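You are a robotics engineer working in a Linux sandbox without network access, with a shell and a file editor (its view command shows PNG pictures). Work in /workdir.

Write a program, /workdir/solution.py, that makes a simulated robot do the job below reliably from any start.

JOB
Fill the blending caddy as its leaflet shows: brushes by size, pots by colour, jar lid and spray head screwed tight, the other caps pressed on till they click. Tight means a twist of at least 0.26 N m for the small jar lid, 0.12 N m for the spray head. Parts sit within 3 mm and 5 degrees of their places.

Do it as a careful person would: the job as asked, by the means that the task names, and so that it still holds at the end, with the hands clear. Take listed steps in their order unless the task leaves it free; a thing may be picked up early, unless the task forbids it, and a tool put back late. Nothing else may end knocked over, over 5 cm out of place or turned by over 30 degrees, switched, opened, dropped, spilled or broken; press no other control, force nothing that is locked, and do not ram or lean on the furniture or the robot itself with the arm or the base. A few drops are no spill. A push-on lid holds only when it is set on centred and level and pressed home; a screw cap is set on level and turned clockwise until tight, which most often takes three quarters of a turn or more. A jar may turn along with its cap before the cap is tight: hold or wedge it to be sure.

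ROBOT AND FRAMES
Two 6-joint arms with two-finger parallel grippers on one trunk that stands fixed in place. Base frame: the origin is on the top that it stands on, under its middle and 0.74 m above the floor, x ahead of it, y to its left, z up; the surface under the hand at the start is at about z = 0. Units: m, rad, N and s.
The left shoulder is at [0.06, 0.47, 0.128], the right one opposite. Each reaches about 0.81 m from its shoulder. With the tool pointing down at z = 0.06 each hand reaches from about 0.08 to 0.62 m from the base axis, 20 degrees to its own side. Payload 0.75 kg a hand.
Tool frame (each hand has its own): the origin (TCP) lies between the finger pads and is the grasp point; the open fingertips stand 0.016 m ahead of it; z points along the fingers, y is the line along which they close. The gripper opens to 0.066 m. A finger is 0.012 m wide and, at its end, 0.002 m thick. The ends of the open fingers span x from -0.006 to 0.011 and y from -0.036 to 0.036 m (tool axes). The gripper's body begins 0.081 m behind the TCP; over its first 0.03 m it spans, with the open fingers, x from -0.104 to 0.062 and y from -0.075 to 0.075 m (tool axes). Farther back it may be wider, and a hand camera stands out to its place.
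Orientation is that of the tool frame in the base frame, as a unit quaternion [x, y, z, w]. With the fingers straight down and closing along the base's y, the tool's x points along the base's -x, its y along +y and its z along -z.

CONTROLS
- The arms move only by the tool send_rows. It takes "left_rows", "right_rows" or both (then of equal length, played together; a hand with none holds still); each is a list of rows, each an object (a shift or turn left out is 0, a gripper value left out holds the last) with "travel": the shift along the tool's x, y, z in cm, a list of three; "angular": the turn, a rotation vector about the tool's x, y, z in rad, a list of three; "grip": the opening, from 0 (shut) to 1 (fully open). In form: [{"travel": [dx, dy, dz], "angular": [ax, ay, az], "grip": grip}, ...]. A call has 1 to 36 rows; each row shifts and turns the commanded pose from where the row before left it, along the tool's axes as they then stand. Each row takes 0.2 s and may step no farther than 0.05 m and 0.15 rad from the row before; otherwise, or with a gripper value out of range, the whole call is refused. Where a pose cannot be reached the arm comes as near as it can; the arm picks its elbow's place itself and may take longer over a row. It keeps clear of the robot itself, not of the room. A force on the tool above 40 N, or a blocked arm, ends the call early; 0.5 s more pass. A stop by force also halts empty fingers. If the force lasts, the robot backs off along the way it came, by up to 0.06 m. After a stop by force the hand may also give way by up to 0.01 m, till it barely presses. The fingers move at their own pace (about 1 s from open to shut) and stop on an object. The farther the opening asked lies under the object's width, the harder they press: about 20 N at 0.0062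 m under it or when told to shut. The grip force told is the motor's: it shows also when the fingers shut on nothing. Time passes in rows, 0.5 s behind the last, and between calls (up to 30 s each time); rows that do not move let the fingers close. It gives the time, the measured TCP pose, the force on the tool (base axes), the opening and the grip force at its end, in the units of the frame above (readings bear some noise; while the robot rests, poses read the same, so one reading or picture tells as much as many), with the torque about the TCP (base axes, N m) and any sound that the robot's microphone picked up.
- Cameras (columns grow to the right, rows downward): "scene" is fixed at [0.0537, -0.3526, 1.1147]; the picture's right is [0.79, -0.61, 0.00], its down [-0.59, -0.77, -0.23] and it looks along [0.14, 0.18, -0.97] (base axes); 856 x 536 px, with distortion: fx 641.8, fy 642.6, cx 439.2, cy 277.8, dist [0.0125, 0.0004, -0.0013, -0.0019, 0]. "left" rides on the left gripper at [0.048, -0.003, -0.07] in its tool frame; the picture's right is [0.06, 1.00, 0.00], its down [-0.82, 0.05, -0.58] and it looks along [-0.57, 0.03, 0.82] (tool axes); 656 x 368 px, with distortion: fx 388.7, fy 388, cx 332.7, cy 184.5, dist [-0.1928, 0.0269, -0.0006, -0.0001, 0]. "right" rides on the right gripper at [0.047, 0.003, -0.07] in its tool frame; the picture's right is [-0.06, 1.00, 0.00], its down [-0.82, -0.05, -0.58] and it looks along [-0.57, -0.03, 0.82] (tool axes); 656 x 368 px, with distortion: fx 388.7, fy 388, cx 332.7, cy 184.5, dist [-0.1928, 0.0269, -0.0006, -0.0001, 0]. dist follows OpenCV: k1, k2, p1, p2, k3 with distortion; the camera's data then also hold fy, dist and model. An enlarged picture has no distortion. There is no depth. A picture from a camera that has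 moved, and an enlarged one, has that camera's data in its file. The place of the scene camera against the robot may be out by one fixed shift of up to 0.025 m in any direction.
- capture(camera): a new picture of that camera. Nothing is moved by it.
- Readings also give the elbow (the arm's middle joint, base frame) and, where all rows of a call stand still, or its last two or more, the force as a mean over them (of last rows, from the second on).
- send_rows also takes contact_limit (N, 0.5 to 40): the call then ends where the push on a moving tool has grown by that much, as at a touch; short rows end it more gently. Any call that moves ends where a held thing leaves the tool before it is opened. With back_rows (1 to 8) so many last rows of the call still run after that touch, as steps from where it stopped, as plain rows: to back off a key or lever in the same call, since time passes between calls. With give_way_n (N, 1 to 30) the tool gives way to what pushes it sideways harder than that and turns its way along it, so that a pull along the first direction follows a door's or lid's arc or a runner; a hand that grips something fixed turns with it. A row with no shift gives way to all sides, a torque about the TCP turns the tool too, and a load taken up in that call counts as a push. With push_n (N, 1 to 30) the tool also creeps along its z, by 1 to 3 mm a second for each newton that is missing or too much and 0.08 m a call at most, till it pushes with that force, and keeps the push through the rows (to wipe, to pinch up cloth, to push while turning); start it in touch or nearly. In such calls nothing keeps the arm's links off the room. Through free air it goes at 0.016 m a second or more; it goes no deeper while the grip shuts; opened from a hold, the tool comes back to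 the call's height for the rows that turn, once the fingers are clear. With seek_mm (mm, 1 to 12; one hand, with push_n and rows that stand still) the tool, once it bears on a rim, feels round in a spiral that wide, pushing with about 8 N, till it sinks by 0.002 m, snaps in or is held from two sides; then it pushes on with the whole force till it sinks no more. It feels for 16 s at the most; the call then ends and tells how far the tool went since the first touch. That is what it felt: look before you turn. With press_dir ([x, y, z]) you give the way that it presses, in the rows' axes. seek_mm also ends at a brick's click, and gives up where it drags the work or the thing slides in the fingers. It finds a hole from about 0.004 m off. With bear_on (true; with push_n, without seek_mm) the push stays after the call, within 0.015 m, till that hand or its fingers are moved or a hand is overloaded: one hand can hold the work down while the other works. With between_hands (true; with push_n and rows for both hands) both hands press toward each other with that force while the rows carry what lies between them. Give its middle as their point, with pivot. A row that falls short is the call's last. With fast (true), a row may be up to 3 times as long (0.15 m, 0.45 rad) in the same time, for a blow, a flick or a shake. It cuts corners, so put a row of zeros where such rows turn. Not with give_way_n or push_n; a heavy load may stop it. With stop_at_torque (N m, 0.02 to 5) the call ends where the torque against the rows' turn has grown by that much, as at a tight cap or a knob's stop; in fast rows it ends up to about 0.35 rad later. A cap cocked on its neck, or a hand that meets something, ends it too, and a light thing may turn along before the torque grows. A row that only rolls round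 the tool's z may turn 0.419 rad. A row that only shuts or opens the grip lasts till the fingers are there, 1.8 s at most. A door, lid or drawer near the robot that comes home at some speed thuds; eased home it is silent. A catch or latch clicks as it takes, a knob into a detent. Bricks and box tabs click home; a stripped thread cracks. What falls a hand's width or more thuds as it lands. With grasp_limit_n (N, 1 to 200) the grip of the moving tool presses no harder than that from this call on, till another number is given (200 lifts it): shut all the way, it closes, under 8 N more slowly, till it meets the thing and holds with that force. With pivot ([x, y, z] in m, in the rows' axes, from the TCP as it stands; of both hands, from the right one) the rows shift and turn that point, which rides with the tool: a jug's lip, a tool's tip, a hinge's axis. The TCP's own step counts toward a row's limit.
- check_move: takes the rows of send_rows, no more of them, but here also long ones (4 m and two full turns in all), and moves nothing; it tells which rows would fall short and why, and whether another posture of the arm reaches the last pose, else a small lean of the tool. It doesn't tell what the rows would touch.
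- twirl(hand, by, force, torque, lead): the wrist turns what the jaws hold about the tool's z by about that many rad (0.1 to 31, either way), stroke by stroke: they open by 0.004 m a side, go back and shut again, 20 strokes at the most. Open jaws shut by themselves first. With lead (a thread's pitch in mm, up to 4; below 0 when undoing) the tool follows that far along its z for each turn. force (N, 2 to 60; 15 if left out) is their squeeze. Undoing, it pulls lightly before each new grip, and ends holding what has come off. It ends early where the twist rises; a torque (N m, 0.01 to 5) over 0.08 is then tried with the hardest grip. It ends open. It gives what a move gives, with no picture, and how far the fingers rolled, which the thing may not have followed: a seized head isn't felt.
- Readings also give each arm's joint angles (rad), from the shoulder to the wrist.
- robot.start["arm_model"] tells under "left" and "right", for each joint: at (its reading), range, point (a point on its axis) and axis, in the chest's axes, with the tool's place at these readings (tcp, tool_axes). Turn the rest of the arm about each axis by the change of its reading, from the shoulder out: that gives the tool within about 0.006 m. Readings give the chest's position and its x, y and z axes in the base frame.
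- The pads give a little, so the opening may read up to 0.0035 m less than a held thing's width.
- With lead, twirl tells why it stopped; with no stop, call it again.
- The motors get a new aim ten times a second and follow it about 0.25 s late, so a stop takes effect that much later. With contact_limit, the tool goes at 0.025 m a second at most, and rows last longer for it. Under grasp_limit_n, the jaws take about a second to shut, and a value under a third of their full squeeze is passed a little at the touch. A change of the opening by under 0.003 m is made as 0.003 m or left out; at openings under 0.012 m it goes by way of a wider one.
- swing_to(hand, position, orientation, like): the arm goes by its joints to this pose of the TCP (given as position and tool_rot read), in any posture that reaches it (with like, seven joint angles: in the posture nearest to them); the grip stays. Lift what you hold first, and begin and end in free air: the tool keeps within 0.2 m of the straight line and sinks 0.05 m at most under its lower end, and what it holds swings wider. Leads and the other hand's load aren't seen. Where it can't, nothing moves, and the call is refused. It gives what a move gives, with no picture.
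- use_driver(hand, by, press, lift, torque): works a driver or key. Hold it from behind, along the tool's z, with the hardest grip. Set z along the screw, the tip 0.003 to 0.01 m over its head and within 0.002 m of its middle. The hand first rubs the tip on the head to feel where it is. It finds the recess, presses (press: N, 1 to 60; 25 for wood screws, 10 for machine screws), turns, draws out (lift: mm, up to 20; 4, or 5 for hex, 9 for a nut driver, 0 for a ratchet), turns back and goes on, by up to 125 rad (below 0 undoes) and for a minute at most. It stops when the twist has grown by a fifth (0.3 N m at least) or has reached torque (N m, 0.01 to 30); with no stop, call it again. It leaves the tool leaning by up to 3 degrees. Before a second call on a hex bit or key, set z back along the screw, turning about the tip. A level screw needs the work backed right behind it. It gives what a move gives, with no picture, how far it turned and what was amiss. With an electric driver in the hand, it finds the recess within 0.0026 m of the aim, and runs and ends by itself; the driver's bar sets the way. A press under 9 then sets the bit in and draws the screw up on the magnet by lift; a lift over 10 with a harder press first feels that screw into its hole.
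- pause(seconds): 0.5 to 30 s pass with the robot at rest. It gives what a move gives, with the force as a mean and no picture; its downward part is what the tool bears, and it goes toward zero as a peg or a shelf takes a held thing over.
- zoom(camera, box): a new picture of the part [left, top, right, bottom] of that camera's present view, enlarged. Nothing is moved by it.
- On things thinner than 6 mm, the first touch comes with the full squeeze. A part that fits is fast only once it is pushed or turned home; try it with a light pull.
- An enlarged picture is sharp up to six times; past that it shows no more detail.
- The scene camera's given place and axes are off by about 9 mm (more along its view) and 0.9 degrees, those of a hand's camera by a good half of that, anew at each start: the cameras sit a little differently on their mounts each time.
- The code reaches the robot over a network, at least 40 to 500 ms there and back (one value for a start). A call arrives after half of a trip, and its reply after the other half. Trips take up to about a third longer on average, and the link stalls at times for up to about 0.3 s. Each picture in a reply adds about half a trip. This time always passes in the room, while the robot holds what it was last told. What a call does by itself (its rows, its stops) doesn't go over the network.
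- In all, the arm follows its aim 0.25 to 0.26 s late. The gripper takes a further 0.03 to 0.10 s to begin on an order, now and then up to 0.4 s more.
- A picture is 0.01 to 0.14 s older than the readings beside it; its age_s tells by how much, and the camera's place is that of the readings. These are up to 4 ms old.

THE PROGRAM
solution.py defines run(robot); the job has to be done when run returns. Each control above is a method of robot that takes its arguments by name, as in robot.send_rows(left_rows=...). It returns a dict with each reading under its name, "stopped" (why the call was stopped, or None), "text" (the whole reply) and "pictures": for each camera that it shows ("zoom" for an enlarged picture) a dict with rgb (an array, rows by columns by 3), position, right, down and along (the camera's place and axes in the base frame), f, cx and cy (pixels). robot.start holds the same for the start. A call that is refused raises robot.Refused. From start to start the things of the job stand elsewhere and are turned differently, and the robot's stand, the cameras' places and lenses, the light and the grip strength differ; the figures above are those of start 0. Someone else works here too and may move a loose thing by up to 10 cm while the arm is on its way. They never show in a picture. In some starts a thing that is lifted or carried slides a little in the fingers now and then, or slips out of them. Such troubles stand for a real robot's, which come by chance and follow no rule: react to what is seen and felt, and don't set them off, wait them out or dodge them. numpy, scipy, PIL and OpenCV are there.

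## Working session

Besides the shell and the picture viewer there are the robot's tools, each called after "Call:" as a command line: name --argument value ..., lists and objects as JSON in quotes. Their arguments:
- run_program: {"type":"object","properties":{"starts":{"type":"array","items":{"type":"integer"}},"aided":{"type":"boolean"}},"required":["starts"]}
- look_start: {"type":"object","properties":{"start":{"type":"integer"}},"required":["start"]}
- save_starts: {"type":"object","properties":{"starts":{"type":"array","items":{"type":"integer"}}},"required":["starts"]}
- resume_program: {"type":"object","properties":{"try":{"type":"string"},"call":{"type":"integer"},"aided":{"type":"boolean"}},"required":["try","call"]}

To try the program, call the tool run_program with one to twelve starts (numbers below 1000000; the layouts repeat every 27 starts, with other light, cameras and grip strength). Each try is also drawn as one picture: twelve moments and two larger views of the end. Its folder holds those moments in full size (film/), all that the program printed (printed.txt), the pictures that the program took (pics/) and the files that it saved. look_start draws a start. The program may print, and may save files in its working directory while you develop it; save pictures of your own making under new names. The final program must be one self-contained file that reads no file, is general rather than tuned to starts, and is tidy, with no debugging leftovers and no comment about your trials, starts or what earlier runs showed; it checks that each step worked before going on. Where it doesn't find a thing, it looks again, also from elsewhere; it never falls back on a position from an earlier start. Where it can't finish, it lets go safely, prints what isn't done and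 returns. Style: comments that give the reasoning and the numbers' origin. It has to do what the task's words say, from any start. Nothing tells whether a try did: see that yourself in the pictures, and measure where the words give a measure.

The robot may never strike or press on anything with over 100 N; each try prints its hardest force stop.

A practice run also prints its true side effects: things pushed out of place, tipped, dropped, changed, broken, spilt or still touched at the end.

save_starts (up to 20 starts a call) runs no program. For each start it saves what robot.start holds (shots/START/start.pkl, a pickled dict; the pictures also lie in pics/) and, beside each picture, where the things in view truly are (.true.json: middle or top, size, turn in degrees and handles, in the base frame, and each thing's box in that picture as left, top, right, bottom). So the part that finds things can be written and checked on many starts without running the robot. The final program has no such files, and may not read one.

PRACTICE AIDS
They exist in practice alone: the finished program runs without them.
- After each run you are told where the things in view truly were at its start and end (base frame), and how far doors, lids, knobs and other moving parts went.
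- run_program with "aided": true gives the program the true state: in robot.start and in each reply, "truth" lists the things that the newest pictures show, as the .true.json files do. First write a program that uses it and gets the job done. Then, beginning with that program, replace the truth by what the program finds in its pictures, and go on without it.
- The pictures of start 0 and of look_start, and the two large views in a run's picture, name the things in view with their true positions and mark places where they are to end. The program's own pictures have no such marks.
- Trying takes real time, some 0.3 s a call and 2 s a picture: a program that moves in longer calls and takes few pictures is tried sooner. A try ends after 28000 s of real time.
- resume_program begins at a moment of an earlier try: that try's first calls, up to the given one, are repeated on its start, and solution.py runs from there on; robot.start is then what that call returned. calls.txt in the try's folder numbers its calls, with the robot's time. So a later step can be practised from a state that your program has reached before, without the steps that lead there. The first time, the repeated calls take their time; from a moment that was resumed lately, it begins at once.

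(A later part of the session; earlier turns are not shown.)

```bash
cd /workdir && cat src/80_hands.py
```

```text
# ------------------------------------------------------------------------------------------------
# Choosing how to hold a part and where to put it meanwhile
# ------------------------------------------------------------------------------------------------

BACK_OFF = 55 * MM          # from here the hand camera shows a part whole, between the open fingers
LIFT = 35 * MM              # how far a part is raised over what it stood on or in, before it travels
GAPS = 7 * MM, 3.5 * MM     # between each open finger and the part: as a rule, and in tight places
EASY = 4                    # the merit of an access with some 5 mm of room, well within reach


class Hold:
    """How an arm holds a part: the tool's pose in the part's frame (while planning, a stack of
    them), the width between the pads, and how far the fingers open for it."""

    def __init__(self, arm, pose, width, gap, cost=0):
        self.arm, self.pose, self.width, self.gap, self.cost = arm, pose, width, gap, cost
        self.opening = min(width + 2 * gap, FULL_OPENING)

    def at(self, pose):
        return Hold(self.arm, pose, self.width, self.gap)


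class Move:
    """A hold that suits both ends of a part's way, with the merit of each and the arm's ease at the goal."""

    def __init__(self, hold, take, leave, ease):
        self.hold, self.take, self.leave, self.ease = hold, take, leave, ease


def with_stroke(merit):
    """The merit of each spin for a screw cap, which needs room to be turned from there."""
    stroke = sum(np.cumprod([np.roll(merit > 0, way * step, -1) for step in (1, 2, 3, 4)], 0).sum(0) for way in (-1, 1))
    return np.where((merit > 0) & (stroke > 1), merit + 0.4 * stroke, -9)


class Planner(Workplace):

    def seat_of(self, part):
        return self.caddy @ part.seat

    def over_seat(self, part, pose):
        return length((pose - self.seat_of(part))[:2, 3]) < 4 * MM and pose[2, 2] > 0.99

    def lift_for(self, part, pose):
        """How far straight up a part has to go from a pose: out of its seat, or out of the block."""
        return LIFT + (part.gates[0] if self.over_seat(part, pose) else -part.shape.bottom * max(pose[2, 2], 0))

    def later(self, part):
        """Where the parts before this one will be when its turn has come."""
        earlier = itertools.takewhile(lambda other: other is not part, self.parts.values())
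        return {other: self.seat_of(other) for other in earlier if not other.seated}

    def access(self, part, hold, pose):
        """How good it is to take or leave a part at a pose (under 0: impossible), for each of its
        spins, and the postures there: backed off along the fingers, at the part, and raised."""
        arm, lift = hold.arm, self.lift_for(part, pose)
        tools = pose @ turn(2, part.shape.spins) @ hold.pose[..., None, :, :]
        stations = np.stack([tools @ shift(-BACK_OFF * Z), tools @ shift(-BACK_OFF / 2 * Z), tools,
                             shift(lift / 2 * Z) @ tools, shift(lift * Z) @ tools], -3)
        angles = arm.angles_for(stations)
        angles[~(abs(np.diff(angles, axis=-2)).max((-2, -1)) < 0.45)] = np.nan
        with self.imagined(parked=self.other(arm)):
            space = Space(arm, self.obstacles(arm, part), hold.opening)
        room = space.room(angles[..., 2, :], floor=False)
        room[room > MM] = space.room(angles[room > MM], floor=False).min(-1)
        lean = np.arccos(np.clip(-tools[..., 2, 2], -1, 1))
        off_centre = length(spot(hold.pose, PAD)[..., None, :2])
        merit = (2 + np.minimum(room / 0.012, 1) + np.minimum(room / 0.004, 1) + arm.ease(angles).min(-1)
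                 - 0.5 * lean ** 2 - off_centre / 0.08 - hold.cost)
        return np.where(room > MM, merit, -9), angles[..., ::2, :]

    def takes(self, part, seating=False):
        """The holds in which a part can be taken from where it is, each with its access. Only a
        shape's first kind of hold is firm enough for seating it."""
        found = []
        for arm, (kind, (poses, width)) in itertools.product(self.arms, enumerate(part.shape.holds[:1 if seating else None])):
            for gap in GAPS:
                hold = Hold(arm, poses, width, gap, 0.6 * (kind > 0) + 0.5 * (gap < GAPS[0]))
                merit, angles = self.access(part, hold, part.pose)
                usable = merit.max(1) > 0
                if usable.any():
                    hold.pose = poses[usable]
                    found.append((hold, merit[usable], angles[usable]))
        return found

    def best_take(self, part):
        return max([merit.max() for _, merit, _ in self.takes(part)], default=0)

    def plan(self, part, takes, goal):
        """The best move of a part to a goal in one of these holds, or None."""
        ranked = []
        for hold, take, here in takes:
            arm = hold.arm
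            leave, there = self.access(part, hold, goal)
            worth = with_stroke(leave) if part.tight and self.over_seat(part, goal) else leave
            # A hold is worth more if the camera sees the part's lower end in it, and looks down.
            arm.lens.pose = arm.mount
            rows = arm.lens.pixels(spot(inverse(hold.pose), part.shape.bottom * Z))[0][:, 1]
            sight = 1.5 * (abs(rows / arm.lens.size[1] - 0.5) < 0.45) - 0.5 * (hold.pose @ arm.mount)[:, 2, 2]
            merit = (take[:, :, None] + worth[:, None] + sight[:, None, None] - 0.3 * span(here[:, :, None, 0], arm.angles)
                     - 0.8 * span(here[:, :, None, 2], there[:, None, :, 2]))
            merit = np.where((take[:, :, None] > 0) & (worth[:, None] > 0), merit, 0)
            for which, first, second in zip(*np.unravel_index(np.argsort(-merit, None)[:3], merit.shape)):
                if merit[which, first, second] > 0:
                    move = Move(hold.at(turn(2, part.shape.spins[first]) @ hold.pose[which]), take[which, first],
                                leave[which, second], arm.ease(there[which, second, 1]))
                    ranked.append((merit[which, first, second], move, here[which, first, 2], there[which, second, 2]))
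        for _, move, start, end in sorted(ranked, key=lambda one: -one[0])[:4]:
            arm = move.hold.arm
            with self.imagined(parked=self.other(arm)), contextlib.suppress(Trouble):
                self.laden_space(part, move.hold, inverse(move.hold.pose), part.pose).route(start, end)
                return move
        return None

    def stopovers(self, part, near):
        """Free places on the table, the most promising first: within easy reach of the right arm,
        which the caddy is nearer to, and of the arm that is near."""
        with self.imagined(self.later(part)):
            solids = self.furniture() + self.things(part)
        solids += self.things(part)
        places = grid(np.arange(0.04, 0.56, 0.01), np.arange(-0.5, 0.2, 0.01), [0])
        free = np.min([solid.distance(places + 0.01 * Z) for solid in solids]
                      + [cKDTree(self.clutter).query(places[:, :2])[0] - 0.01], 0) - part.shape.radius
        tall = np.min([solid.distance(places + 0.15 * Z) for solid in solids], 0)
        right, other = (length(places - arm.shoulder[:3, 3]) for arm in (self.right, near))
        merit = (np.minimum(free, 0.05) + 0.3 * np.minimum(tall, 0.16) - 0.2 * np.maximum(right - 0.5, 0)
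                 - 0.2 * np.maximum(other - 0.52, 0) - np.maximum(0.27 - right, 0))
        merit[free < 0.012 - 0.7 * part.shape.bottom] = -9
        for _ in range(10):
            best = merit.argmax()
            if merit[best] > -9:
                merit[length(places - places[best]) < 0.04] = -9
                yield shift(places[best])

    def plan_relay(self, part):
        """A move to a pose from which a part can be taken to its seat when its turn has come, and that pose."""
        takes, found = self.takes(part), []
        if not takes:
            raise Trouble(f'neither hand can get at the {part.name}')
        near = max(takes, key=lambda take: take[1].max())[0].arm
        for count, place in enumerate(self.stopovers(part, near)):
            for stop in place @ part.shape.rests:
                move = self.plan(part, takes, stop)
                if move is None:
                    continue
                with self.imagined({**self.later(part), part: stop}):
                    onward = self.plan(part, self.takes(part, True), self.seat_of(part))
                if onward is not None:
                    lacking = max(min(EASY, move.take) - move.leave, 0) + max(EASY - onward.take, 0) + max(0.5 - onward.ease, 0)
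                    found.append((lacking, move, stop))
                    if not lacking:
                        return move, stop
            if found and count >= 2:
                break
        if not found:
            raise Trouble(f'there is no way to bring the {part.name} within reach')
        return min(found, key=lambda one: one[0])[1:]


# ------------------------------------------------------------------------------------------------
# Taking a part and putting it down
# ------------------------------------------------------------------------------------------------

RESTING = 3.3 * MM      # a hand that lags this far behind its command presses with some 5 N


def pinched(grasp, hold):
    """The fingers push a part to their middle and square to them; it can only slide and swing."""
    slip = untwist(shift(-PAD) @ grasp @ hold @ shift(PAD)) * [0, 1, 0, 1, 0, 1]
    return shift(PAD) @ twist(slip) @ shift(-PAD) @ inverse(hold)


class Hands(Planner):

    def sight_part(self, view, part):
        """Measure a part afresh. It rests on something, so its height and tilt are nearly known."""
        shape = part.shape
        frame, spread = resting_freedom(shape, part.pose)
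        slides = np.arange(-12, 13, 1.5) * MM
        yaws = [0] if part.pose[2, 2] > 0.99 and shape is not BRIDGE else slides[::2] / shape.reach
        fit = fit_around([view], shape, part.pose, frame, grid([0], [0], yaws, slides, slides, [0]), spread,
                         self.blockers(part))
        if merit_of(fit, [view], part) < 0.2:
            raise Trouble(f'the {part.name} is not where it was')
        return fit.pose

    def take(self, part, hold):
        """Look at a part from close by, and shut the fingers on it."""
        arm = hold.arm
        if len(part.shape.spins) > 2:
            # A round part has no front, so its y may as well be the line that the fingers close along.
            spin = turn(2, heading(hold.pose[:3, 1]) - np.pi / 2)
            part.pose, hold = part.pose @ spin, hold.at(inverse(spin) @ hold.pose)
        self.park(self.other(arm))
        self.go(arm, arm.angles_for(part.pose @ hold.pose @ shift(-BACK_OFF * Z)), hold.opening)
        part.pose, arm.hold = self.sight_part(self.picture(arm), part), hold
        tool = part.pose @ hold.pose
        arm.follow(arm.line(tool @ shift(-0.03 * Z), tool @ shift(-9 * MM * Z)), speed=0.7)
        for back in (6, 3, 0, 0, 0):
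            arm.guide(tool @ shift(-back * MM * Z))
            if not back and length((arm.tool - tool)[:3, 3]) < 1.3 * MM:
                break
        arm.grip(0)
        if not arm.holds_its_width():
            raise Trouble(f'the fingers closed to {arm.opening / MM:.0f} mm on the {part.name}')
        arm.held, arm.grasp = part, pinched(inverse(arm.tool) @ part.pose, hold.pose)
        arm.first_grasp, part.pose, part.seated = arm.grasp, None, False
        return arm

    def lift(self, arm):
        arm.follow(arm.line(shift(self.lift_for(arm.held, arm.tool @ arm.grasp) * Z) @ arm.tool), speed=0.6)

    def sight_held(self, arm, view):
        """Measure how a part sits in the fingers. It may have slid or swung, but not toward a finger."""
        shape = arm.held.shape
        if shape is OVERCAP:
            shape = Squeezed(shape, min((arm.opening + 0.5 * MM) / arm.hold.width, 1))
        slides = np.arange(-9, 10, 1.5) * MM
        fit = fit_around([view], shape, view.tool @ arm.first_grasp, view.tool @ shift(PAD),
                         grid([0], np.arange(-24, 25, 2) * DEG, [0], slides, [0], slides),
                         [0.02, 0.04, 0.015, MM, 0.4 * MM, MM])
        arm.grasp = inverse(view.tool) @ fit.pose

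    def sight_caddy(self, arm, view):
        """The caddy as seen from where the hand is, which also takes out what calibration left.
        A picture that shows little of it is good for this place only."""
        fit = Fit([view], CADDY, self.caddy, [1e-4, 1e-4, 0.004, 1.2 * MM, 1.2 * MM, 0.4 * MM], (6, 4, 3, 2),
                  blockers=self.blockers() + [solid.corners for solid in arm.cargo()], frame=shift(view.tool[:3, 3] * [1, 1, 0]))
        if fit.count > 35:
            self.move_caddy(fit.pose)
        return fit.pose if fit.count > 15 else self.caddy

    def tool_for(self, arm, goal):
        """The tool pose, nearest to the present one, at which the held part is at the goal."""
        shape, now = arm.held.shape, arm.tool @ arm.grasp
        if len(shape.spins) > 2:
            goal = shift(goal[:3, 3] - now[:3, 3]) @ about(now[:3, 3], swing(now[:3, 2], goal[:3, 2])) @ now
        else:
            goals = goal @ turn(2, shape.spins)
            goal = goals[np.argmax(goals[:, :3, 0] @ now[:3, 0])]
        return goal @ inverse(arm.grasp)

    def carry(self, arm, goal):
        """Bring the held part over its goal."""
        merit, angles = self.access(arm.held, arm.hold.at(inverse(arm.grasp)), goal)
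        if merit.max() < 0:
            merit, angles = self.access(arm.held, arm.hold, goal)
        if merit.max() < 0:
            raise Trouble(f'the {arm.held.name} cannot be put down as it is held')
        worth = np.maximum(merit, with_stroke(merit)) if arm.held.tight else merit
        self.go(arm, angles[np.argmax(np.where(merit > 0, worth - 0.8 * span(angles[:, 2], arm.angles), -99)), 2])

    def descend(self, arm, tool, touch, passed=-np.inf):
        """Lower the held part in short steps, till it has passed a height over its goal or rests
        on something, which it may from the height touch on. It tells how high it has stayed."""
        start = arm.tool[2, 3] - tool[2, 3]
        if start > touch + 12 * MM:
            start = touch + 8 * MM
            arm.follow(arm.line(shift(start * Z) @ tool), speed=0.5, free=False)
        for height in np.arange(start - 2 * MM, min(start, touch) - 24 * MM, -2 * MM):
            lag = arm.guide(shift(height * Z) @ tool, touching=height < touch)
            if height + lag < passed:
                break
            if height < touch and lag > RESTING:
                arm.guide(shift((height + lag) * Z) @ tool, touching=True)
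                break
        return height + lag

    def release(self, arm, pose):
        """Leave the held part at a pose, and back off along the fingers."""
        arm.grip(arm.hold.opening)
        arm.held.pose, arm.held = pose, None
        arm.follow(arm.line(arm.tool @ shift(-BACK_OFF * Z)), speed=0.7)

    def put_down(self, arm, stop):
        self.carry(arm, stop)
        self.sight_held(arm, self.picture(arm))
        self.descend(arm, self.tool_for(arm, stop), 2 * MM, -2 * MM)
        self.release(arm, stop)

    def relay(self, part, move, stop):
        arm = self.take(part, move.hold)
        self.lift(arm)
        self.put_down(arm, stop)

    def fetch(self, part):
        """Take a part in a hold that it can be seated in, by way of a stopover if need be. With the
        arm nearly stretched, its aim scatters too much for the caddy's holes."""
        move = self.plan(part, self.takes(part, True), self.seat_of(part))
        if move is None or move.ease < 0.5:
            try:
                relay = self.plan_relay(part)
            except Trouble:
                if move is None:
                    raise
            else:
                self.relay(part, *relay)
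                move = self.plan(part, self.takes(part, True), self.seat_of(part))
        if move is None:
            raise Trouble(f'the {part.name} cannot be brought to its place')
        return self.take(part, move.hold)
```

```bash
cd /workdir && cat src/90_job.py dev/harness.py dev/e6.py dev/e11.py
```

```text
# ------------------------------------------------------------------------------------------------
# The job
# ------------------------------------------------------------------------------------------------

FOOT_HOLD = 4 * MM * Z     # the TCP on a vessel's axis when the fingertips reach 20 mm up from its foot
ROLL = 130 * DEG           # one stroke of the wrist


# Where to try next, around the aim, if a part has landed on a rim. Holes are 1 mm wider than parts.
NUDGES = np.vstack([0 * Z, 0 * Z, 1.3 * MM * circle(5)[[0, 2, 4, 1, 3]], 2.6 * MM * circle(7)[[0, 3, 6, 2, 5, 1, 4]]])


class Job(Hands):

    def insert(self, arm):
        """Lower the held part through its gates till it rests. It gives the tool pose for the seat."""
        part = arm.held
        slender = isinstance(part.shape, Brush)
        early, late = (4 * MM, 7 * MM) if slender else (MM, 3 * MM)
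        for nudge in NUDGES[:4]:
            tool = shift(nudge) @ self.aim(arm)
            if all(self.descend(arm, tool, gate + early, gate - late) < gate - late for gate in part.gates[:-1]):
                height = self.descend(arm, tool, part.gates[-1] + early)
                print('   rests at', height)
                if part.rest < height < part.gates[-1] + 3 * MM and not slender:
                    # It is caught on the rim. Feeling round overshoots about as far as it had to go.
                    arm.seek()
                    tool = shift((arm.tool - tool)[:3, 3] * [0.5, 0.5, 0]) @ tool
                    height = self.descend(arm, tool, arm.tool[2, 3] - tool[2, 3])
                    print('   rests now at', height)
                if height < part.rest:
                    return tool
            print('BLOCKED')
            arm.follow(arm.line(shift((part.gates[0] + LIFT) * Z) @ tool), speed=0.5)
        raise Trouble(f'the {part.name} does not go in')

    def press(self, arm, tool):
        """Push a cap home, harder and harder. It tells whether the click was heard."""
        for force in (10, 15, 20, 25, 30):
            lag = arm.guide(tool, touching=True, load=np.r_[-force * Z, 0, 0, 0])
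            print('   press', force, lag, arm.force, arm.opening, extra(arm))
            clicked = 'snap' in arm.text or 'click' in arm.text
            if clicked:
                break
        arm.guide(shift(lag * Z) @ tool, touching=True)
        return clicked

    def run_down(self, arm, vessel):
        """Screw a cap down on a vessel in its well, pressing lightly, stroke by stroke."""
        cap, base = arm.held, arm.tool
        centre = (base @ arm.grasp)[:3, 3]
        turns = np.arange(-24, 25) * 5 * DEG
        angles = arm.angles_for(about(centre, turn(2, turns)) @ base)
        free = Space(arm, self.obstacles(arm, cap, vessel), cap.shape.width + 10 * MM).room(angles) > 4 * MM
        smooth = abs(np.diff(angles, axis=0)).max(1) < 0.3
        first = 24 + int(np.cumprod(free[25:] & smooth[24:]).sum())
        last = 24 - int(np.cumprod(free[23::-1] & smooth[23::-1]).sum())
        print('   arc', turns[first] / DEG, turns[last] / DEG)
        at, turned, sunk = 24, 0, 0

        def poses(indices):
            return shift(sunk * Z) @ about(centre, turn(2, turns[indices])) @ base

        def regrip(index):
            arm.grip(cap.shape.width + 10 * MM)
            arm.follow(arm.line(*poses(np.linspace(last, index, index - last + 2).astype(int))))
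            arm.guide(poses(index))
            arm.guide(poses(index))
            arm.grip(0)

        for _ in range(10):
            arm.follow(arm.line(*poses(np.arange(at, last - 1, -1))), speed=0.5, free=False, load=np.r_[-7 * Z, 0, 0, 0])
            turned += turns[at] - turns[last]
            sunk = arm.tool[2, 3] - base[2, 3]
            print(f'   {turned / DEG:.0f}: z {(arm.tool @ arm.grasp)[2, 3] * 1e3:.1f}', arm.force, arm.moment, extra(arm))
            arm.guide(poses(last), touching=True)
            if turned > 330 * DEG:
                break
            at = first
            regrip(at)
        regrip(24)

    def screw(self, arm, vessel):
        """From here on the cap and its vessel are one part, in the hand and still to be tightened."""
        cap = arm.held
        self.run_down(arm, vessel)
        vessel.shape, vessel.slack = CAPPED[cap.shape], cap.tight
        lower = shift(-vessel.shape.height * Z)
        arm.held, arm.hold, arm.grasp = vessel, inverse(lower) @ arm.hold, arm.grasp @ lower
        vessel.pose, vessel.seated = None, False
        del self.parts[cap.name]
        arm.follow(arm.line(shift((vessel.gates[0] + LIFT) * Z) @ arm.tool), speed=0.5)
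        self.sight_held(arm, self.picture(arm))

    def meeting(self, arm, helper):
        """Postures in which one hand holds a vessel about level and the other is ready to take its foot."""
        side = np.sign(helper.shoulder[1, 3])
        x, y, z, yaw, tilt, spin = grid([0.3, 0.36, 0.42], [-0.04, 0.04], [0.26, 0.33], [-20, 0, 20],
                                        [80, 90, 100], np.arange(12) * 30).T
        vessels = shift(np.c_[x, y, z]) @ turn(2, yaw * DEG) @ turn(0, side * tilt * DEG) @ turn(2, spin * DEG)
        holding = arm.angles_for(vessels @ inverse(arm.grasp))
        # The helper's wrist rolls round the vessel's axis, so any roll will do: its middle one is taken.
        ready = solve_angles(inverse(helper.base) @ vessels @ shift(FOOT_HOLD - BACK_OFF * Z))
        ready[:, 5] = -ROLL / 2
        with self.imagined(parked=helper):
            room = self.space(arm).room(holding)
        with self.imagined(parked=arm):
            stroke = ready[:, None] + np.linspace(0, ROLL, 5)[:, None] * np.eye(6)[5]
            room = np.minimum(room, self.space(helper, FULL_OPENING).room(stroke).min(1))
        merit = np.where(room > 0.015, arm.ease(holding) + helper.ease(ready) + np.minimum(ready[:, 4], 0.8)
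                         - 0.5 * span(holding, arm.angles), -9)
        best = merit.argmax()
        if merit[best] == -9:
            raise Trouble('no room for the hands to meet')
        return holding[best], ready[best]

    def centre_on_foot(self, helper, vessel, pose):
        """Look at the vessel's foot and put the open fingers round it, along its axis."""
        fit = Fit([self.picture(helper)], vessel.shape, pose, [0.004, 0.004, 1e-4, 3 * MM, 3 * MM, 2 * MM],
                  (25, 14, 9, 5, 3, 2))
        self.log('foot', vessel, fit, pose)
        pose, now = fit.pose if fit.share > 0.4 else pose, helper.tool
        tool = shift(spot(pose, FOOT_HOLD) - now[:3, 3]) @ about(now[:3, 3], swing(now[:3, 2], pose[:3, 2])) @ now
        tool = tool @ shift(-MM * X)    # a little toward the middle of the pads
        if length((tool - now)[:3, 3]) > 0.02:
            helper.follow(helper.line(tool @ shift(-0.03 * Z), tool @ shift(-6 * MM * Z)), speed=0.7)
            helper.guide(tool @ shift(-3 * MM * Z))
        helper.guide(tool)
        helper.guide(tool)
        return pose

    def twist_tight(self, arm, helper):
        """Roll the held vessel against its cap in steps. It tells the greatest lasting twist.

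        The moment read includes the wrist's friction, which is measured with open fingers first.
        A running thread bumps every 30 degrees, so only a twist that lasts that long counts.
        """
        vessel, lasting = arm.held, [0]
        pose = self.centre_on_foot(helper, vessel, arm.tool @ arm.grasp)
        for _ in range(6):
            pose = self.centre_on_foot(helper, vessel, pose)
            friction = np.mean([helper.roll(0.06) for _ in range(3)][1:])
            helper.grip(0)
            if abs(helper.opening - vessel.shape.foot) > 5 * MM:
                raise Trouble(f'the {helper.name} hand missed the foot of the {vessel.name}')
            twists, done = [0, 0], False
            while helper.readings[5] < ROLL / 2 and not done:
                twists.append(helper.roll(0.13) - friction)
                lasting.append(max(np.median(twists[-4:]), min(twists[-2:]) - 0.05))
                # From about 0.15 N m over the twist asked, the cap rolls out of the other hand.
                done = lasting[-1] > vessel.slack + 0.09 or np.sum(np.array(lasting) > vessel.slack + 0.04) > 5
            print('   twist', round(friction, 2), np.round(twists[2:], 2), helper.opening, [l for l in extra(helper) if 'heard' in l])
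            helper.roll(-0.03)
            helper.grip(FULL_OPENING)
            if done:
                break
            helper.roll(-ROLL / 2 - helper.readings[5])
        return max(lasting)

    def tighten(self, arm):
        """A vessel turns along in its well long before its cap is tight, so the other hand takes it."""
        helper, vessel = self.other(arm), arm.held
        holding, ready = self.meeting(arm, helper)
        self.go(arm, holding)
        self.go(helper, ready, FULL_OPENING)
        reached = self.twist_tight(arm, helper)
        helper.follow(helper.line(helper.tool @ shift(-BACK_OFF * Z)), speed=0.7)
        self.park(helper)
        # The twist read is up to a fifth too high.
        if reached < 1.2 * vessel.slack:
            raise Trouble(f'the cap of the {vessel.name} does not get tight')
        vessel.slack = 0
# ---- development harness (not part of the final program) ----
import pickle, time, traceback, os, zlib
np.set_printoptions(precision=4, suppress=True, linewidth=180)


class Spy:
    def __init__(self, robot, calls=0):
        self.robot, self.calls, self.start, self.Refused = robot, calls, robot.start, robot.Refused
        self.t0, self.spent, self.now, self.last, self.pics = time.time(), 0, 0, robot.start, 0

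    def __getattr__(self, name):
        def call(**kw):
            self.calls += 1
            t = time.time()
            r = getattr(self.robot, name)(**kw)
            self.spent += time.time() - t
            self.now = r.get('time', self.now); self.last = r
            self.pics += name in ('capture', 'zoom')
            return r
        return call

    def stamp(self):
        return f'[c{self.calls} p{self.pics} sim {self.now:.0f} real {time.time() - self.t0:.0f} wait {self.spent:.0f}]'


SHAPES = {**BRUSHES, 'cjar': CAPPED[JAR_LID], 'cbottle': CAPPED[SPRAY_HEAD]}
LOGN = [0]; FITS = []
def overlay(v, shape, pose, im=None, col=(0, 255, 0)):
    if im is None: im = (np.clip(v.smooth(.5) / 215, 0, 1) ** .75 * 255).astype(np.uint8)
    e = shape.edges(spot(inverse(pose), v.eye)); px, _, vis = e.seen_from(v, pose)
    for p in px[vis]: cv2.circle(im, tuple(np.rint(p * 8).astype(int)), 6, col, -1, cv2.LINE_AA, 3)
    return im
def _log(self, tag, part, fit, before):
    shape = getattr(part, 'shape', part); name = getattr(part, 'name', '')
    d = fit.pose @ inverse(before); c = (fit.pose - before)[:3, 3] * 1e3
    print(f'  [{LOGN[0]}] {tag} {name}: {fit.count:.0f}/{len(fit.hits)} moved {c.round(1)} turned {(untwist(d)[:3] / DEG).round(1)}')
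    for k, v in enumerate(fit.views):
        im = overlay(v, shape, fit.pose, overlay(v, shape, before, col=(255, 0, 0)))
        cv2.imwrite(f'log{LOGN[0]:03d}_{k}_{tag.split()[0]}.jpg', im[:, :, ::-1])
    FITS.append(dict(n=LOGN[0], tag=tag, name=name, views=fit.views, pose=fit.pose, before=before))
    LOGN[0] += 1
Workplace.log = _log
_fit_init = Fit.__init__
def _fit(self, views, *a, **k):
    _fit_init(self, views, *a, **k); self.views = views
Fit.__init__ = _fit


def freeze(o, memo=None):
    """Plain-data copy of the program's objects."""
    memo = {} if memo is None else memo
    if id(o) in memo: return memo[id(o)][0]
    if isinstance(o, Spy): return {'__class': 'robot'}
    if type(o).__module__ == Spy.__module__:
        for k, v in list(globals().items()) + [(('SHAPES', k), v) for k, v in globals().get('SHAPES', {}).items()]:
            if v is o: return {'__class': 'global', 'name': k}
        d = {'__class': type(o).__name__}; memo[id(o)] = d, o
        for k, v in vars(o).items():
            if k == 'fingers': continue
            d[k] = {'__class': 'png', 'data': cv2.imencode('.png', v)[1].tobytes()} if k == 'rgb' else freeze(v, memo)
        return d
    if isinstance(o, dict): return {k: freeze(v, memo) for k, v in o.items()}
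    if isinstance(o, (list, tuple)): return type(o)(freeze(v, memo) for v in o)
    return o


def thaw(d, robot=None, memo=None, top=True):
    memo = {} if memo is None else memo
    def go(d):
        if id(d) in memo: return memo[id(d)]
        if isinstance(d, dict) and '__class' in d:
            c = d['__class']
            if c == 'robot': return robot
            if c == 'png': return cv2.imdecode(np.frombuffer(d['data'], np.uint8), 1)
            if c == 'global': return SHAPES[d['name'][1]] if isinstance(d['name'], tuple) else globals()[d['name']]
            o = object.__new__(globals()[c if c not in ('Workplace', 'Hands') else 'Job' if 'Job' in globals() else 'Hands']); memo[id(d)] = o
            for k, v in d.items():
                if k not in ('__class', 'eye'): setattr(o, k, go(v))
            return o
        if isinstance(d, dict): return {k: go(v) for k, v in d.items()}
        if isinstance(d, (list, tuple)): return type(d)(go(v) for v in d)
        return d
    o = go(d)
    for v in memo.values():
        if isinstance(v, View):
            pose = v.pose
            if not getattr(v, 'keep', False): v.place()
    return o


def dump(name, o):
    pickle.dump(freeze(o), open(name, 'wb'))


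def undump(name, robot=None):
    return thaw(pickle.load(open(name, 'rb')), robot)




def view_from(path, arm, opening=.066):
    import json
    j = json.load(open(path[:-4] + '.json')); j['rgb'] = cv2.imread(path)[:, :, ::-1]
    keep = arm.readings, arm.opening
    arm.readings = solve_angles(inverse(arm.shoulder) @ stated_camera(j) @ inverse(arm.stated_mount)); arm.opening = opening
    v = View(j, arm); arm.readings, arm.opening = keep
    return v


def renew(w):
    """Bring a survey-time state of an older build up to date."""
    w.leaflets = list(shift([[0.46, -0.26, 0], [0.46, -0.6, 0], [0.52, 0.46, 0]]) @ turn(1, LEAFLET.LEAN))
    w.parts, w.block, w.stocked, w.random = leaflet_parts(), Part('block', BLOCK), False, np.random.default_rng(1)
def extra(arm): return [l for l in arm.text.split('\n') if not l.startswith(('left', 'right', 'chest', 'time'))]

def check(w, arm, part):
    v = w.picture(arm); w.sight_caddy(arm, v)
    f = Fit([v], part.shape, part.pose, [.03, .03, .05, .002, .002, .002], (10, 6, 3, 2), blockers=[s.corners for s in w.things(part)])
    w.log('check', part, f, part.pose); print('   vs seat', untwist(inverse(w.seat_of(part)) @ f.pose) * np.r_[[1 / DEG] * 3, [1e3] * 3])

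def save(w, robot):
    dump(f'w{robot.calls}.pkl', w); dump('fits.pkl', FITS); print('SAVED', robot.stamp())

def simple(w, robot, name):
    part = w.parts[name]; arm = w.fetch(part); tool = w.insert(arm)
    if 'lid' in name or 'cap' in name: print('CLICK', w.press(arm, tool))
    w.release(arm); part.seated = True; part.pose = w.seat_of(part); check(w, arm, part); save(w, robot)

def resume(robot, file, dz=0):
    w = undump(file, robot); new = leaflet_parts()
    for n, p in w.parts.items():
        p.seat, p.gates, p.tight, p.rest = new[n].seat, new[n].gates, new[n].tight, new[n].rest
        if p.seated and dz: p.pose = w.seat_of(p)
    for a in w.arms: a.errors[19] += dz; a.calibrate(a.errors)
    return w

def truth(robot, arm, *keys):
    r = robot.capture(camera=arm.name); t = r.get('truth', []); t = t['things'] if isinstance(t, dict) else t
    return [{k: v for k, v in x.items() if k not in ('box', 'size')} for x in t if any(k in x['name'] for k in keys)]


def run(robot):
    robot = Spy(robot); T = {}
    def keep(r):
        t = r.get('truth', []); t = t['things'] if isinstance(t, dict) else t
        for x in t: T[x['name']] = {k: v for k, v in x.items() if k != 'box'}
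    keep(robot.start)
    w = Job(robot); pic = w.picture
    def picture(arm):
        v = pic(arm); keep(robot.last); return v
    w.picture = picture
    try:
        w.survey(); w.calibrate(); print(robot.stamp(), len(w.sightings), 'rms', np.sqrt(np.mean(w.misses ** 2)).round(2), untwist(w.caddy))
    except Exception: traceback.print_exc()
    del w.picture, w.random
    dump('w.pkl', dict(w=w, truth=T, calls=robot.calls))
```

```bash
cd /workdir && cat src/40_shapes.py
```

```text
# ------------------------------------------------------------------------------------------------
# The caddy and its parts. Sizes were measured in close pictures and are given in millimetres.
# ------------------------------------------------------------------------------------------------

def ring_edge(centre, radius, sense=0, spacing=4 * MM):
    around = circle(max(14, int(2 * np.pi * radius / spacing)))
    return np.asarray(centre) + radius * around, np.cross(Z, around), sense


def straight_edge(start, end, spacing=4 * MM):
    start, end = np.asarray(start, float), np.asarray(end, float)
    count = max(2, int(length(end - start) / spacing))
    return start + (np.arange(count)[:, None] + 0.5) / count * (end - start), unit(end - start), 0


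def frame_edges(half_x, half_y, z, spacing):
    corners = np.array([[-1, -1, 1], [1, -1, 1], [1, 1, 1], [-1, 1, 1]]) * [half_x, half_y, z]
    return [straight_edge(a, b, spacing) for a, b in zip(corners, np.roll(corners, 1, 0))]


def end_patch(radius, z, facing=1):
    """Points on a round end, with the way they face. Patches are where a part's colours are read."""
    points = np.vstack([z * Z + scale * radius * circle(6) for scale in (0.3, 0.7)])
    return points, facing * Z + 0 * points


class Solid:
    """A box, or a cylinder along its z, by the pose of its middle and its half sizes."""

    def __init__(self, pose, half, cylinder=False):
        self.pose, self.half, self.cylinder = pose, np.array(half, float), cylinder
        base = circle(12) if cylinder else grid([-1, 1], [-1, 1], [0])
        self.corners = moved(pose, np.vstack([base + Z, base - Z]) * self.half)
        self.low, self.high = self.corners.min(0), self.corners.max(0)

    def distance(self, points):
        local = abs((points - self.pose[:3, 3]) @ self.pose[:3, :3])
        if self.cylinder:
            local = np.stack([length(local[..., :2]), local[..., 2]], -1)
        beyond = local - self.half[-local.shape[-1]:]
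        return length(np.maximum(beyond, 0)) + np.minimum(beyond.max(-1), 0)

    def at(self, pose):
        return Solid(pose @ self.pose, self.half, self.cylinder)

    def balls(self):
        """Balls (x, y, z, radius) at most 16 mm apart that stand for it when it is carried."""
        xs, ys, zs = (np.linspace(-half, half, int(half / 0.008) + 2) for half in self.half)
        points = np.vstack([circle(10) * self.half + z * Z for z in zs]) if self.cylinder else grid(xs, ys, zs)
        return np.c_[moved(self.pose, points), np.full(len(points), 0.5 * MM)]


def box(pose, low, high):
    low, high = np.array(low, float), np.array(high, float)
    return Solid(pose @ shift((low + high) / 2), (high - low) / 2)


def rod(start, end, radius):
    start, end = np.array(start, float), np.array(end, float)
    return Solid(shift((start + end) / 2) @ swing(Z, end - start + 1e-9), [radius, radius, length(end - start) / 2], True)


PAD = np.array([2.5, 0, 11]) * MM    # where the fingers bear on a part, in the tool frame


def holds(heights, leans, rolls=(0,)):
    """Tool poses that pinch a part on its z axis at a height, leaning away from that axis (deg).

    With a negative lean the camera is on the upper side of the hand.
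    """
    height, lean, roll = grid(heights, leans, rolls).T
    return turn(2, roll * DEG) @ shift(height[:, None] * MM * Z) @ turn(1, np.pi - lean * DEG) @ shift(-PAD)


def rim_holds(leans):
    """The same for flat parts: the lowest corner of the fingertips stays 2.5 mm above their foot."""
    return np.vstack([holds([2.5 + 5 * np.cos(lean * DEG) + 6.5 * abs(np.sin(lean * DEG))], [lean]) for lean in leans])


def yaws(step, full=360):
    return turn(2, np.arange(0, full, step) * DEG)


class Turned:
    """A round part along its z.

    outline lists radius and height from the bottom up, and for a flattened part its half thickness
    along y. rings are the circles that show on it, or in it through a mouth of some radius. grips
    lists its kinds of holds: tool poses, and its width there. Its colour shows between the heights tinted, or else on its top.
    """

    spins = np.arange(24) * 15 * DEG    # turns about its z that change nothing
    rests = np.eye(4)[None]             # the poses in which it can be left on the table
    attitudes = rests                   # and those in which it is looked for
    doubles = rests                     # moves after which its edges look much the same

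    def __init__(self, outline, rings, grips, spacing=2, mouth=0, tinted=None):
        self.outline = np.array([(*row, row[0])[:3] for row in outline]) * MM
        self.rings, self.spacing = np.array(rings) * MM, spacing * MM
        self.holds, self.mouth = [(poses, width * MM) for poses, width in grips], mouth * MM
        self.radius, self.bottom, self.top = self.outline[:, 0].max(), self.outline[0, 1], self.outline[-1, 1]
        self.reach = np.hypot(self.radius, (self.top - self.bottom) / 2)    # from its middle
        self.patches = [self.wall_patch(*tinted) if tinted else end_patch(self.radius, self.top)]
        self.bulk = [Solid(shift((a[1] + b[1]) / 2 * Z), [radius, thickness, (b[1] - a[1]) / 2], thickness == radius)
                     for a, b in zip(self.outline, self.outline[1:]) if b[1] > a[1]
                     for radius, _, thickness in [np.maximum(a, b)]]

    def section(self, z):
        """Half width and half thickness at a height."""
        return np.stack([np.interp(z, self.outline[:, 1], self.outline[:, axis]) for axis in (0, 2)], -1)

    def wall_patch(self, low, high):
        heights = np.linspace(low, high, 6).repeat(12) * MM
        facing = np.tile(circle(12), (6, 1))
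        return np.c_[(self.section(heights) - 0.4 * MM) * facing[:, :2], heights], facing

    def hides(self, points, eye):
        """Whether the body lies between points and the eye."""
        rays = points[:, None] + np.geomspace(MM, 0.08, 24)[:, None] * unit(eye - points)[:, None]
        inside = length(rays[..., :2] / (self.section(rays[..., 2]) - 0.15 * MM)) < 1
        hidden = np.any(inside & (rays[..., 2] > self.bottom) & (rays[..., 2] < self.top), 1)
        if self.mouth and eye[2] > self.top:
            exits = points + (eye - points) * (self.top - points[:, 2:]) / (eye[2] - points[:, 2:])
            inner = length(points[:, :2]) < self.section(points[:, 2])[:, 0] - 0.7 * MM
            hidden &= ~(inner & (length(exits[:, :2]) < self.mouth))
        return hidden

    def pieces(self, eye):
        pieces = []
        for radius, z in self.rings:
            points, along, sense = ring_edge(z * Z, radius, 0, self.spacing)
            flatten = [1, self.section(z)[1] / self.section(z)[0], 1]
            pieces.append((points * flatten, unit(along * flatten), sense))
        for (r0, z0, t0), (r1, z1, t1) in zip(self.outline, self.outline[1:]):
            # A cone's outline runs where its surface is edge-on to the eye.
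            seen = eye[:2] * [1, (r0 + r1) / (t0 + t1)]
            cosine = (r0 + (r1 - r0) / (z1 - z0 + 1e-9) * (eye[2] - z0)) / (length(seen) + 1e-9)
            if z1 - z0 > 2 * MM and abs(cosine) < 0.97:
                for angle in heading(seen) + np.array([-1, 1]) * np.arccos(cosine):
                    out = np.array([np.cos(angle), np.sin(angle), 1])
                    pieces.append(straight_edge(out * [r0, t0, z0], out * [r1, t1, z1], self.spacing))
        return pieces

    def edges(self, eye):
        edges = Edges(self.pieces(eye))
        return edges.only(~self.hides(edges.points, eye))


class Brush(Turned):
    """From the tip of the handle up to the bristles, with its flat along x."""

    spins = np.array([0, np.pi])

    def __init__(self, handle, neck, head, long):
        outline = [(2, 0), (3, 3), (handle, 57), (handle, 110), (neck, 152, min(neck, 0.85 * handle)),
                   (0.96 * head, 173, 3.5), (0.96 * head, 188, 3), (head, long, 1.5)]
        # Held on the round part of the handle, between the two rails of its rack.
        grips = holds([112], [-75, -65, -55, 55, 65, 75], np.arange(40, 141, 10))
        super().__init__(outline, [(2, 0), (neck, 152), (0.96 * head, 188), (head, long)], [(grips, 2 * handle)], 3,
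                         tinted=(40, 140))
        self.patches.append(self.wall_patch(190, long - 2))
        self.doubles = np.vstack([shift(np.arange(-45, 46, 3)[:, None] * MM * Z) @ about(self.top / 2 * Z, turn(1, flip))
                                  for flip in (0, np.pi)])
        # On the rack its middle is 19.5 mm up, and the bristles are 1.5 degrees down.
        self.attitudes = yaws(2) @ shift(19.5 * MM * Z) @ turn(1, 91.5 * DEG) @ turn(2, 90 * DEG) @ shift(-self.top / 2 * Z)


class Capped(Turned):
    """A vessel with its screw cap on at a height, held by the cap."""

    def __init__(self, vessel, cap, height):
        lower = [row for row in vessel.outline / MM if row[1] < height]
        upper = [row + height * Y for row in cap.outline / MM if row[1] >= 0]
        upper = upper[np.argmax([row[0] for row in upper]):]
        rings = [ring for ring in vessel.rings / MM if ring[1] < height]
        rings += [ring + [0, height] for ring in cap.rings / MM if ring[1] >= 0]
        super().__init__(lower + [[lower[-1][0], height]] + upper, rings,
                         [(shift(height * MM * Z) @ poses, width / MM) for poses, width in cap.holds[:1]])
        self.height, self.foot = height * MM, 2 * vessel.radius
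        self.patches = [(points + self.height * Z, facing) for points, facing in cap.patches] + vessel.patches


class Squeezed:
    """A thin-walled part as it looks between the fingers: narrower along its y by a factor."""

    def __init__(self, shape, factor):
        self.shape, self.scale = shape, np.array([1, factor, 1])
        self.bottom, self.top = shape.bottom, shape.top

    def edges(self, eye):
        edges = self.shape.edges(eye / self.scale)
        edges.points, edges.along = edges.points * self.scale, unit(edges.along * self.scale)
        return edges


class Caddy:
    """The caddy's frame lies under its middle: x along the rows, y from the pots to the brushes."""

    TOP, FLOOR = 25.6 * MM, 12 * MM
    HALF = np.array([145, 97, 12.8]) * MM
    # x, y and radius of each part's hole, as the leaflet assigns them
    HOLES = {name: np.array(hole) * MM for name, hole in {
        'white pot': (-99, -65, 20), 'teal pot': (-33, -65, 20),
        'blue pot': (33, -65, 20), 'purple pot': (99, -65, 20),
        'bottle': (-90, 3, 19), 'jar': (0, 3, 25), 'cup': (90, 3, 25),
        'white brush': (-95, 75, 5.7), 'green brush': (-57, 75, 5.7), 'blue brush': (-15, 75, 5.7),
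        'red brush': (34, 75, 5.7), 'black brush': (90, 75, 5.7)}.items()}
    POSTS = np.array([[-128, 75, 0], [128, 75, 0]]) * MM
    SHOULDER, PIN_TOP = 74 * MM, 89.5 * MM

    def __init__(self):
        # A dark hole looks 0.33 mm smaller in radius than it is.
        pieces = [ring_edge([x, y, self.TOP], radius - 0.33 * MM, 1, 3 * MM) for x, y, radius in self.HOLES.values()]
        self.outline = Edges(pieces + frame_edges(*self.HALF[:2], self.TOP, 10 * MM))
        self.bulk = [Solid(shift(self.HALF * Z), self.HALF)] + [
            rod(post + low * Z, post + high * Z, radius) for post in self.POSTS
            for low, high, radius in ((self.TOP, self.SHOULDER, 8 * MM), (self.SHOULDER, self.PIN_TOP, 4 * MM))]

    def edges(self, eye):
        return self.outline


class Bridge:
    """Its frame lies under its middle, and on the caddy it is turned like the caddy's."""

    HALF = np.array([142, 17, 5]) * MM
    HOLES = np.array([(-128, 4.8), (-95, 6.2), (-57, 7.2), (-15, 8.2), (34, 9.2), (90, 10.2), (128, 4.8)]) * MM
    spins, bottom, top, radius, reach = np.zeros(1), 0, 10 * MM, 143 * MM, 143 * MM
    rests, attitudes, doubles = yaws(90), yaws(1.5), Turned.doubles
    patches = [(grid([-0.11, -0.035, 0.01, 0.06], [-0.01, 0.01], [top]), np.tile(Z, (8, 1)))]

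    def __init__(self):
        self.outline = Edges([ring_edge([x, 0, self.top], radius, 0, 2 * MM) for x, radius in self.HOLES]
                             + frame_edges(self.HALF[0], 16.8 * MM, self.top, 4 * MM))
        self.bulk = [Solid(shift(self.HALF * Z), self.HALF)]
        grips = rim_holds([0, -15, 15, -30, 30])
        grips = np.vstack([shift(x * MM * X) @ grips for x in (0, -20, 20, -40, 40, -55, 55)])
        self.holds = [(np.vstack([grips, turn(2, np.pi) @ grips]), 34 * MM)]

    def edges(self, eye):
        return self.outline


class Block:
    """The wooden stand that the spray head comes in. It stays where it is."""

    HALF = np.array([24.1, 24.1, 27.5]) * MM
    bottom, top, reach = 0, 55 * MM, 40 * MM
    attitudes, doubles = yaws(6, 90), Turned.doubles
    patches = [(grid([-0.018, 0.018], [-0.018, 0.018], [top]), np.tile(Z, (4, 1)))]

    def __init__(self):
        self.bulk = [Solid(shift(self.HALF * Z), self.HALF)]

    def edges(self, eye):
        pieces = frame_edges(*self.HALF[:2], self.top, 3 * MM) + [ring_edge(self.top * Z, 4.8 * MM, 1)]
        for side in turn(2, np.arange(4) * 90 * DEG):
            left, right = moved(side, self.HALF * [[1, -1, 0], [1, 1, 0]])
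            if eye @ side[:3, 0] > self.HALF[0]:
                pieces += [straight_edge(a, b, 3 * MM) for a, b in
                           ((left, right), (left, left + self.top * Z), (right, right + self.top * Z))]
        return Edges(pieces)


class Leaflet:
    """An A3 sheet on a wedge-shaped stand. Its frame lies at the middle of its lower edge, z up the sheet."""

    WIDTH, HEIGHT, LEAN = 0.42, 0.3, 30 * DEG

    def __init__(self):
        corners = np.array([[0, 1, 1], [0, 1, 0], [0, -1, 0], [0, -1, 1]]) * [0, self.WIDTH / 2, self.HEIGHT]
        self.outline = Edges([straight_edge(a, b, 8 * MM) for a, b in zip(corners, corners[1:])])
        self.bulk = [box(np.eye(4), [-3 * MM, -self.WIDTH / 2, -0.01], [0.17, self.WIDTH / 2, self.HEIGHT])]

    def edges(self, eye):
        return self.outline


UPRIGHT = [0, -10, 10, -20, 20, -30, 30, -40, 40]
ANY_WAY = UPRIGHT + [-50, 50, -60, 60, -70, 70, -80, 80]
ACROSS = [-90, 90, -100, 100, -110, 110, -120, 120, -130, 130]
CADDY, BRIDGE, BLOCK, LEAFLET = Caddy(), Bridge(), Block(), Leaflet()
POT = Turned([(19, 0), (19, 43.8)], [(19, 0), (19, 11.6), (19, 32.4), (19, 43.8), (17.65, 43.8)],
             [(holds([31], UPRIGHT), 38)], tinted=(16, 28))
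POT.patches.append(end_patch(17 * MM, POT.top))
POT_LID = Turned([(21.45, 0), (21.45, 11.3)], [(21.45, 0), (21.4, 11.3)], [(rim_holds(UPRIGHT[:7]), 43)])
JAR_LID = Turned([(23.6, 0), (23.6, 12.8)], [(23.6, 0), (23.6, 12.8)], [(rim_holds(UPRIGHT[:7]), 47.2)])
CUP = Turned([(23.5, 0), (28, 66)], [(23.5, 0), (22.2, 3), (28, 66)], [(holds([52], UPRIGHT), 54.5)],
             mouth=26, tinted=(20, 60))
JAR = Turned([(24, 0), (24, 43), (20.4, 49.5), (20.4, 62)], [(24, 0), (22.4, 2), (24, 18.3), (24, 40.3), (20.4, 62)],
             [(holds([35], UPRIGHT), 48)], mouth=18.5, tinted=(5, 42))
BOTTLE = Turned([(18, 0), (18, 48.3), (10.1, 58), (10.1, 73.7)], [(18, 0), (16.9, 2), (18, 48.3), (10.1, 73.7), (8.9, 73.7)],
                [(holds([39], UPRIGHT), 36)], mouth=8.6, tinted=(10, 45))
# The spray head's frame lies at the lower rim of its collar, with the dip tube below it.
SPRAY_HEAD = Turned([(1.85, -48), (1.85, 0), (13.7, 0), (13.7, 19.7), (8.6, 19.7), (8.6, 31), (7.5, 31), (7.5, 47.8)],
                    [(1.85, -48), (13.7, 0), (13.7, 19.7), (8.6, 31), (7, 47.8)],
                    [(holds([11], ANY_WAY), 27.4), (holds([11], ACROSS), 27.4), (holds([41], ANY_WAY[9:] + ACROSS[:4]), 15),
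                     (holds([-36], ANY_WAY[-2:] + ACROSS), 3.7)], 1.5, tinted=(2, 45))
OVERCAP = Turned([(10.8, 0), (10.7, 32)], [(10.8, 0), (10.7, 32)], 
                 [(holds([19], ANY_WAY), 21.5), (holds([16], ACROSS), 21.5)], 1.5, tinted=(4, 28))
CAPPED = {JAR_LID: Capped(JAR, JAR_LID, 53.4), SPRAY_HEAD: Capped(BOTTLE, SPRAY_HEAD, 57)}
# The spray head lies on the edges of its collar and its top, which tilts it by 13 degrees.
COMPASS = turn(2, np.arange(8) * 135 * DEG)
SPRAY_HEAD.rests = COMPASS @ shift(17.8 * MM * Z) @ turn(1, 103 * DEG)
SPRAY_HEAD.attitudes = yaws(6) @ SPRAY_HEAD.rests[0]
OVERCAP.rests = np.vstack([OVERCAP.rests, COMPASS @ shift([-16 * MM, 0, 11 * MM]) @ turn(1, 90 * DEG)])
OVERCAP.patches += [end_patch(9 * MM, 0, -1), end_patch(9 * MM, OVERCAP.top)]
OVERCAP.doubles = about(OVERCAP.top / 2 * Z, turn(0, [0, np.pi]))
OVERCAP.attitudes = np.vstack([OVERCAP.attitudes, yaws(8, 180) @ OVERCAP.rests[1]])
# Radius of the handle, half widths at the ferrule and at the bristles, and length.
BRUSHES = {'black': Brush(8.7, 13.1, 25.8, 225), 'red': Brush(7.8, 10, 20, 219.5), 'blue': Brush(6.8, 6.6, 12.8, 213.5),
           'green': Brush(5.9, 4.9, 9.7, 211.5), 'white': Brush(5.1, 4.3, 6.4, 209)}


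# The colours of each part's patches, as the logarithms of red, green and blue over those of the
# bare table. They are medians of many pictures, and vary by about 0.1 in brightness, 0.03 in hue.
BRISTLES = (-0.36, -0.68, -1.15)
COLOURS = {
    'block': [(0.04, -0.07, -0.22)], 'bridge': [(-0.71, -0.92, -1.03)], 'cup': [(-0.1, -0.2, -0.8)],
    'black brush': [(-1.48, -1.45, -1.32), BRISTLES], 'red brush': [(-0.35, -1.31, -1.23), BRISTLES],
    'blue brush': [(-1.43, -1.27, -0.51), BRISTLES], 'green brush': [(-1.23, -0.8, -0.92), BRISTLES],
    'white brush': [(-0.07, -0.06, 0.03), BRISTLES], 'jar': [(-0.14, -0.13, -0.08)], 'bottle': [(-0.62, -0.42, -0.08)],
    'jar lid': [(-1.25, -1.19, -0.99)], 'spray head': [(0.03, 0.04, 0.12)],
    'overcap': [(0.05, -0.38, -1.02), (-0.9, -1.6, -2.6), (-0.4, -0.85, -1.3)],
    'purple pot': [(-1.05, -1.35, -0.65), (-0.62, -1.01, -0.06)], 'blue pot': [(-1.5, -1.2, -0.38), (-1.12, -0.66, 0.21)],
    'teal pot': [(-1.2, -0.5, -0.4), (-0.73, 0.07, 0.18)], 'white pot': [(-0.3, -0.32, -0.29), (0.21, 0.25, 0.32)],
    'purple lid': [(-0.61, -0.89, -0.08)], 'blue lid': [(-0.79, -0.5, 0.25)],
    'teal lid': [(-0.75, -0.01, 0.13)], 'white lid': [(0.21, 0.23, 0.31)]}


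class Part:
    """A part and its seat in the caddy's frame. gates are the heights over the seat at which it
    has to pass into a hole or over a rim. Once in, it comes to rest no higher than rest."""

    def __init__(self, name, shape, place=(0, 0), height=0, gates=(), rest=3.5, tight=0, snaps=False):
        self.name, self.shape, self.tight, self.snaps = name, shape, tight, snaps
        self.colours = np.array(COLOURS[name])
        self.seat = shift([place[0], place[1], height])
        self.gates, self.rest = np.array(gates) * MM, rest * MM
        self.pose = None        # while it isn't known where it is
        self.seated = False
        self.slack = 0          # the twist that its cap still has to be given

    def solids(self):
        return [] if self.pose is None else [solid.at(self.pose) for solid in self.shape.bulk]


def leaflet_parts():
    """All parts, in the order of the leaflet's steps."""
    holes, floor = CADDY.HOLES, CADDY.FLOOR
    colours = ['purple', 'blue', 'teal', 'white']
    parts = [Part('bridge', BRIDGE, CADDY.POSTS.mean(0), CADDY.SHOULDER, [15.5])]
    parts += [Part(colour + ' brush', shape, holes[colour + ' brush'], floor, [72, 13.6], 7)
              for colour, shape in BRUSHES.items()]
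    parts += [Part(name, shape, holes[name], floor, [13.6]) for name, shape in (('cup', CUP), ('jar', JAR), ('bottle', BOTTLE))]
    parts += [Part('jar lid', JAR_LID, holes['jar'], 65.4 * MM, [8.6], 5.5, 0.26),
              Part('spray head', SPRAY_HEAD, holes['bottle'], 69 * MM, [65, 17], 6.5, 0.12),
              Part('overcap', OVERCAP, holes['bottle'], 90.6 * MM, [26, 11], 5.5, snaps=True)]
    parts += [Part(colour + ' pot', POT, holes[colour + ' pot'], floor, [13.6]) for colour in colours]
    parts += [Part(colour + ' lid', POT_LID, holes[colour + ' pot'], 47.3 * MM, [8.7], 5.5, snaps=True) for colour in colours]
    return {part.name: part for part in parts}
```

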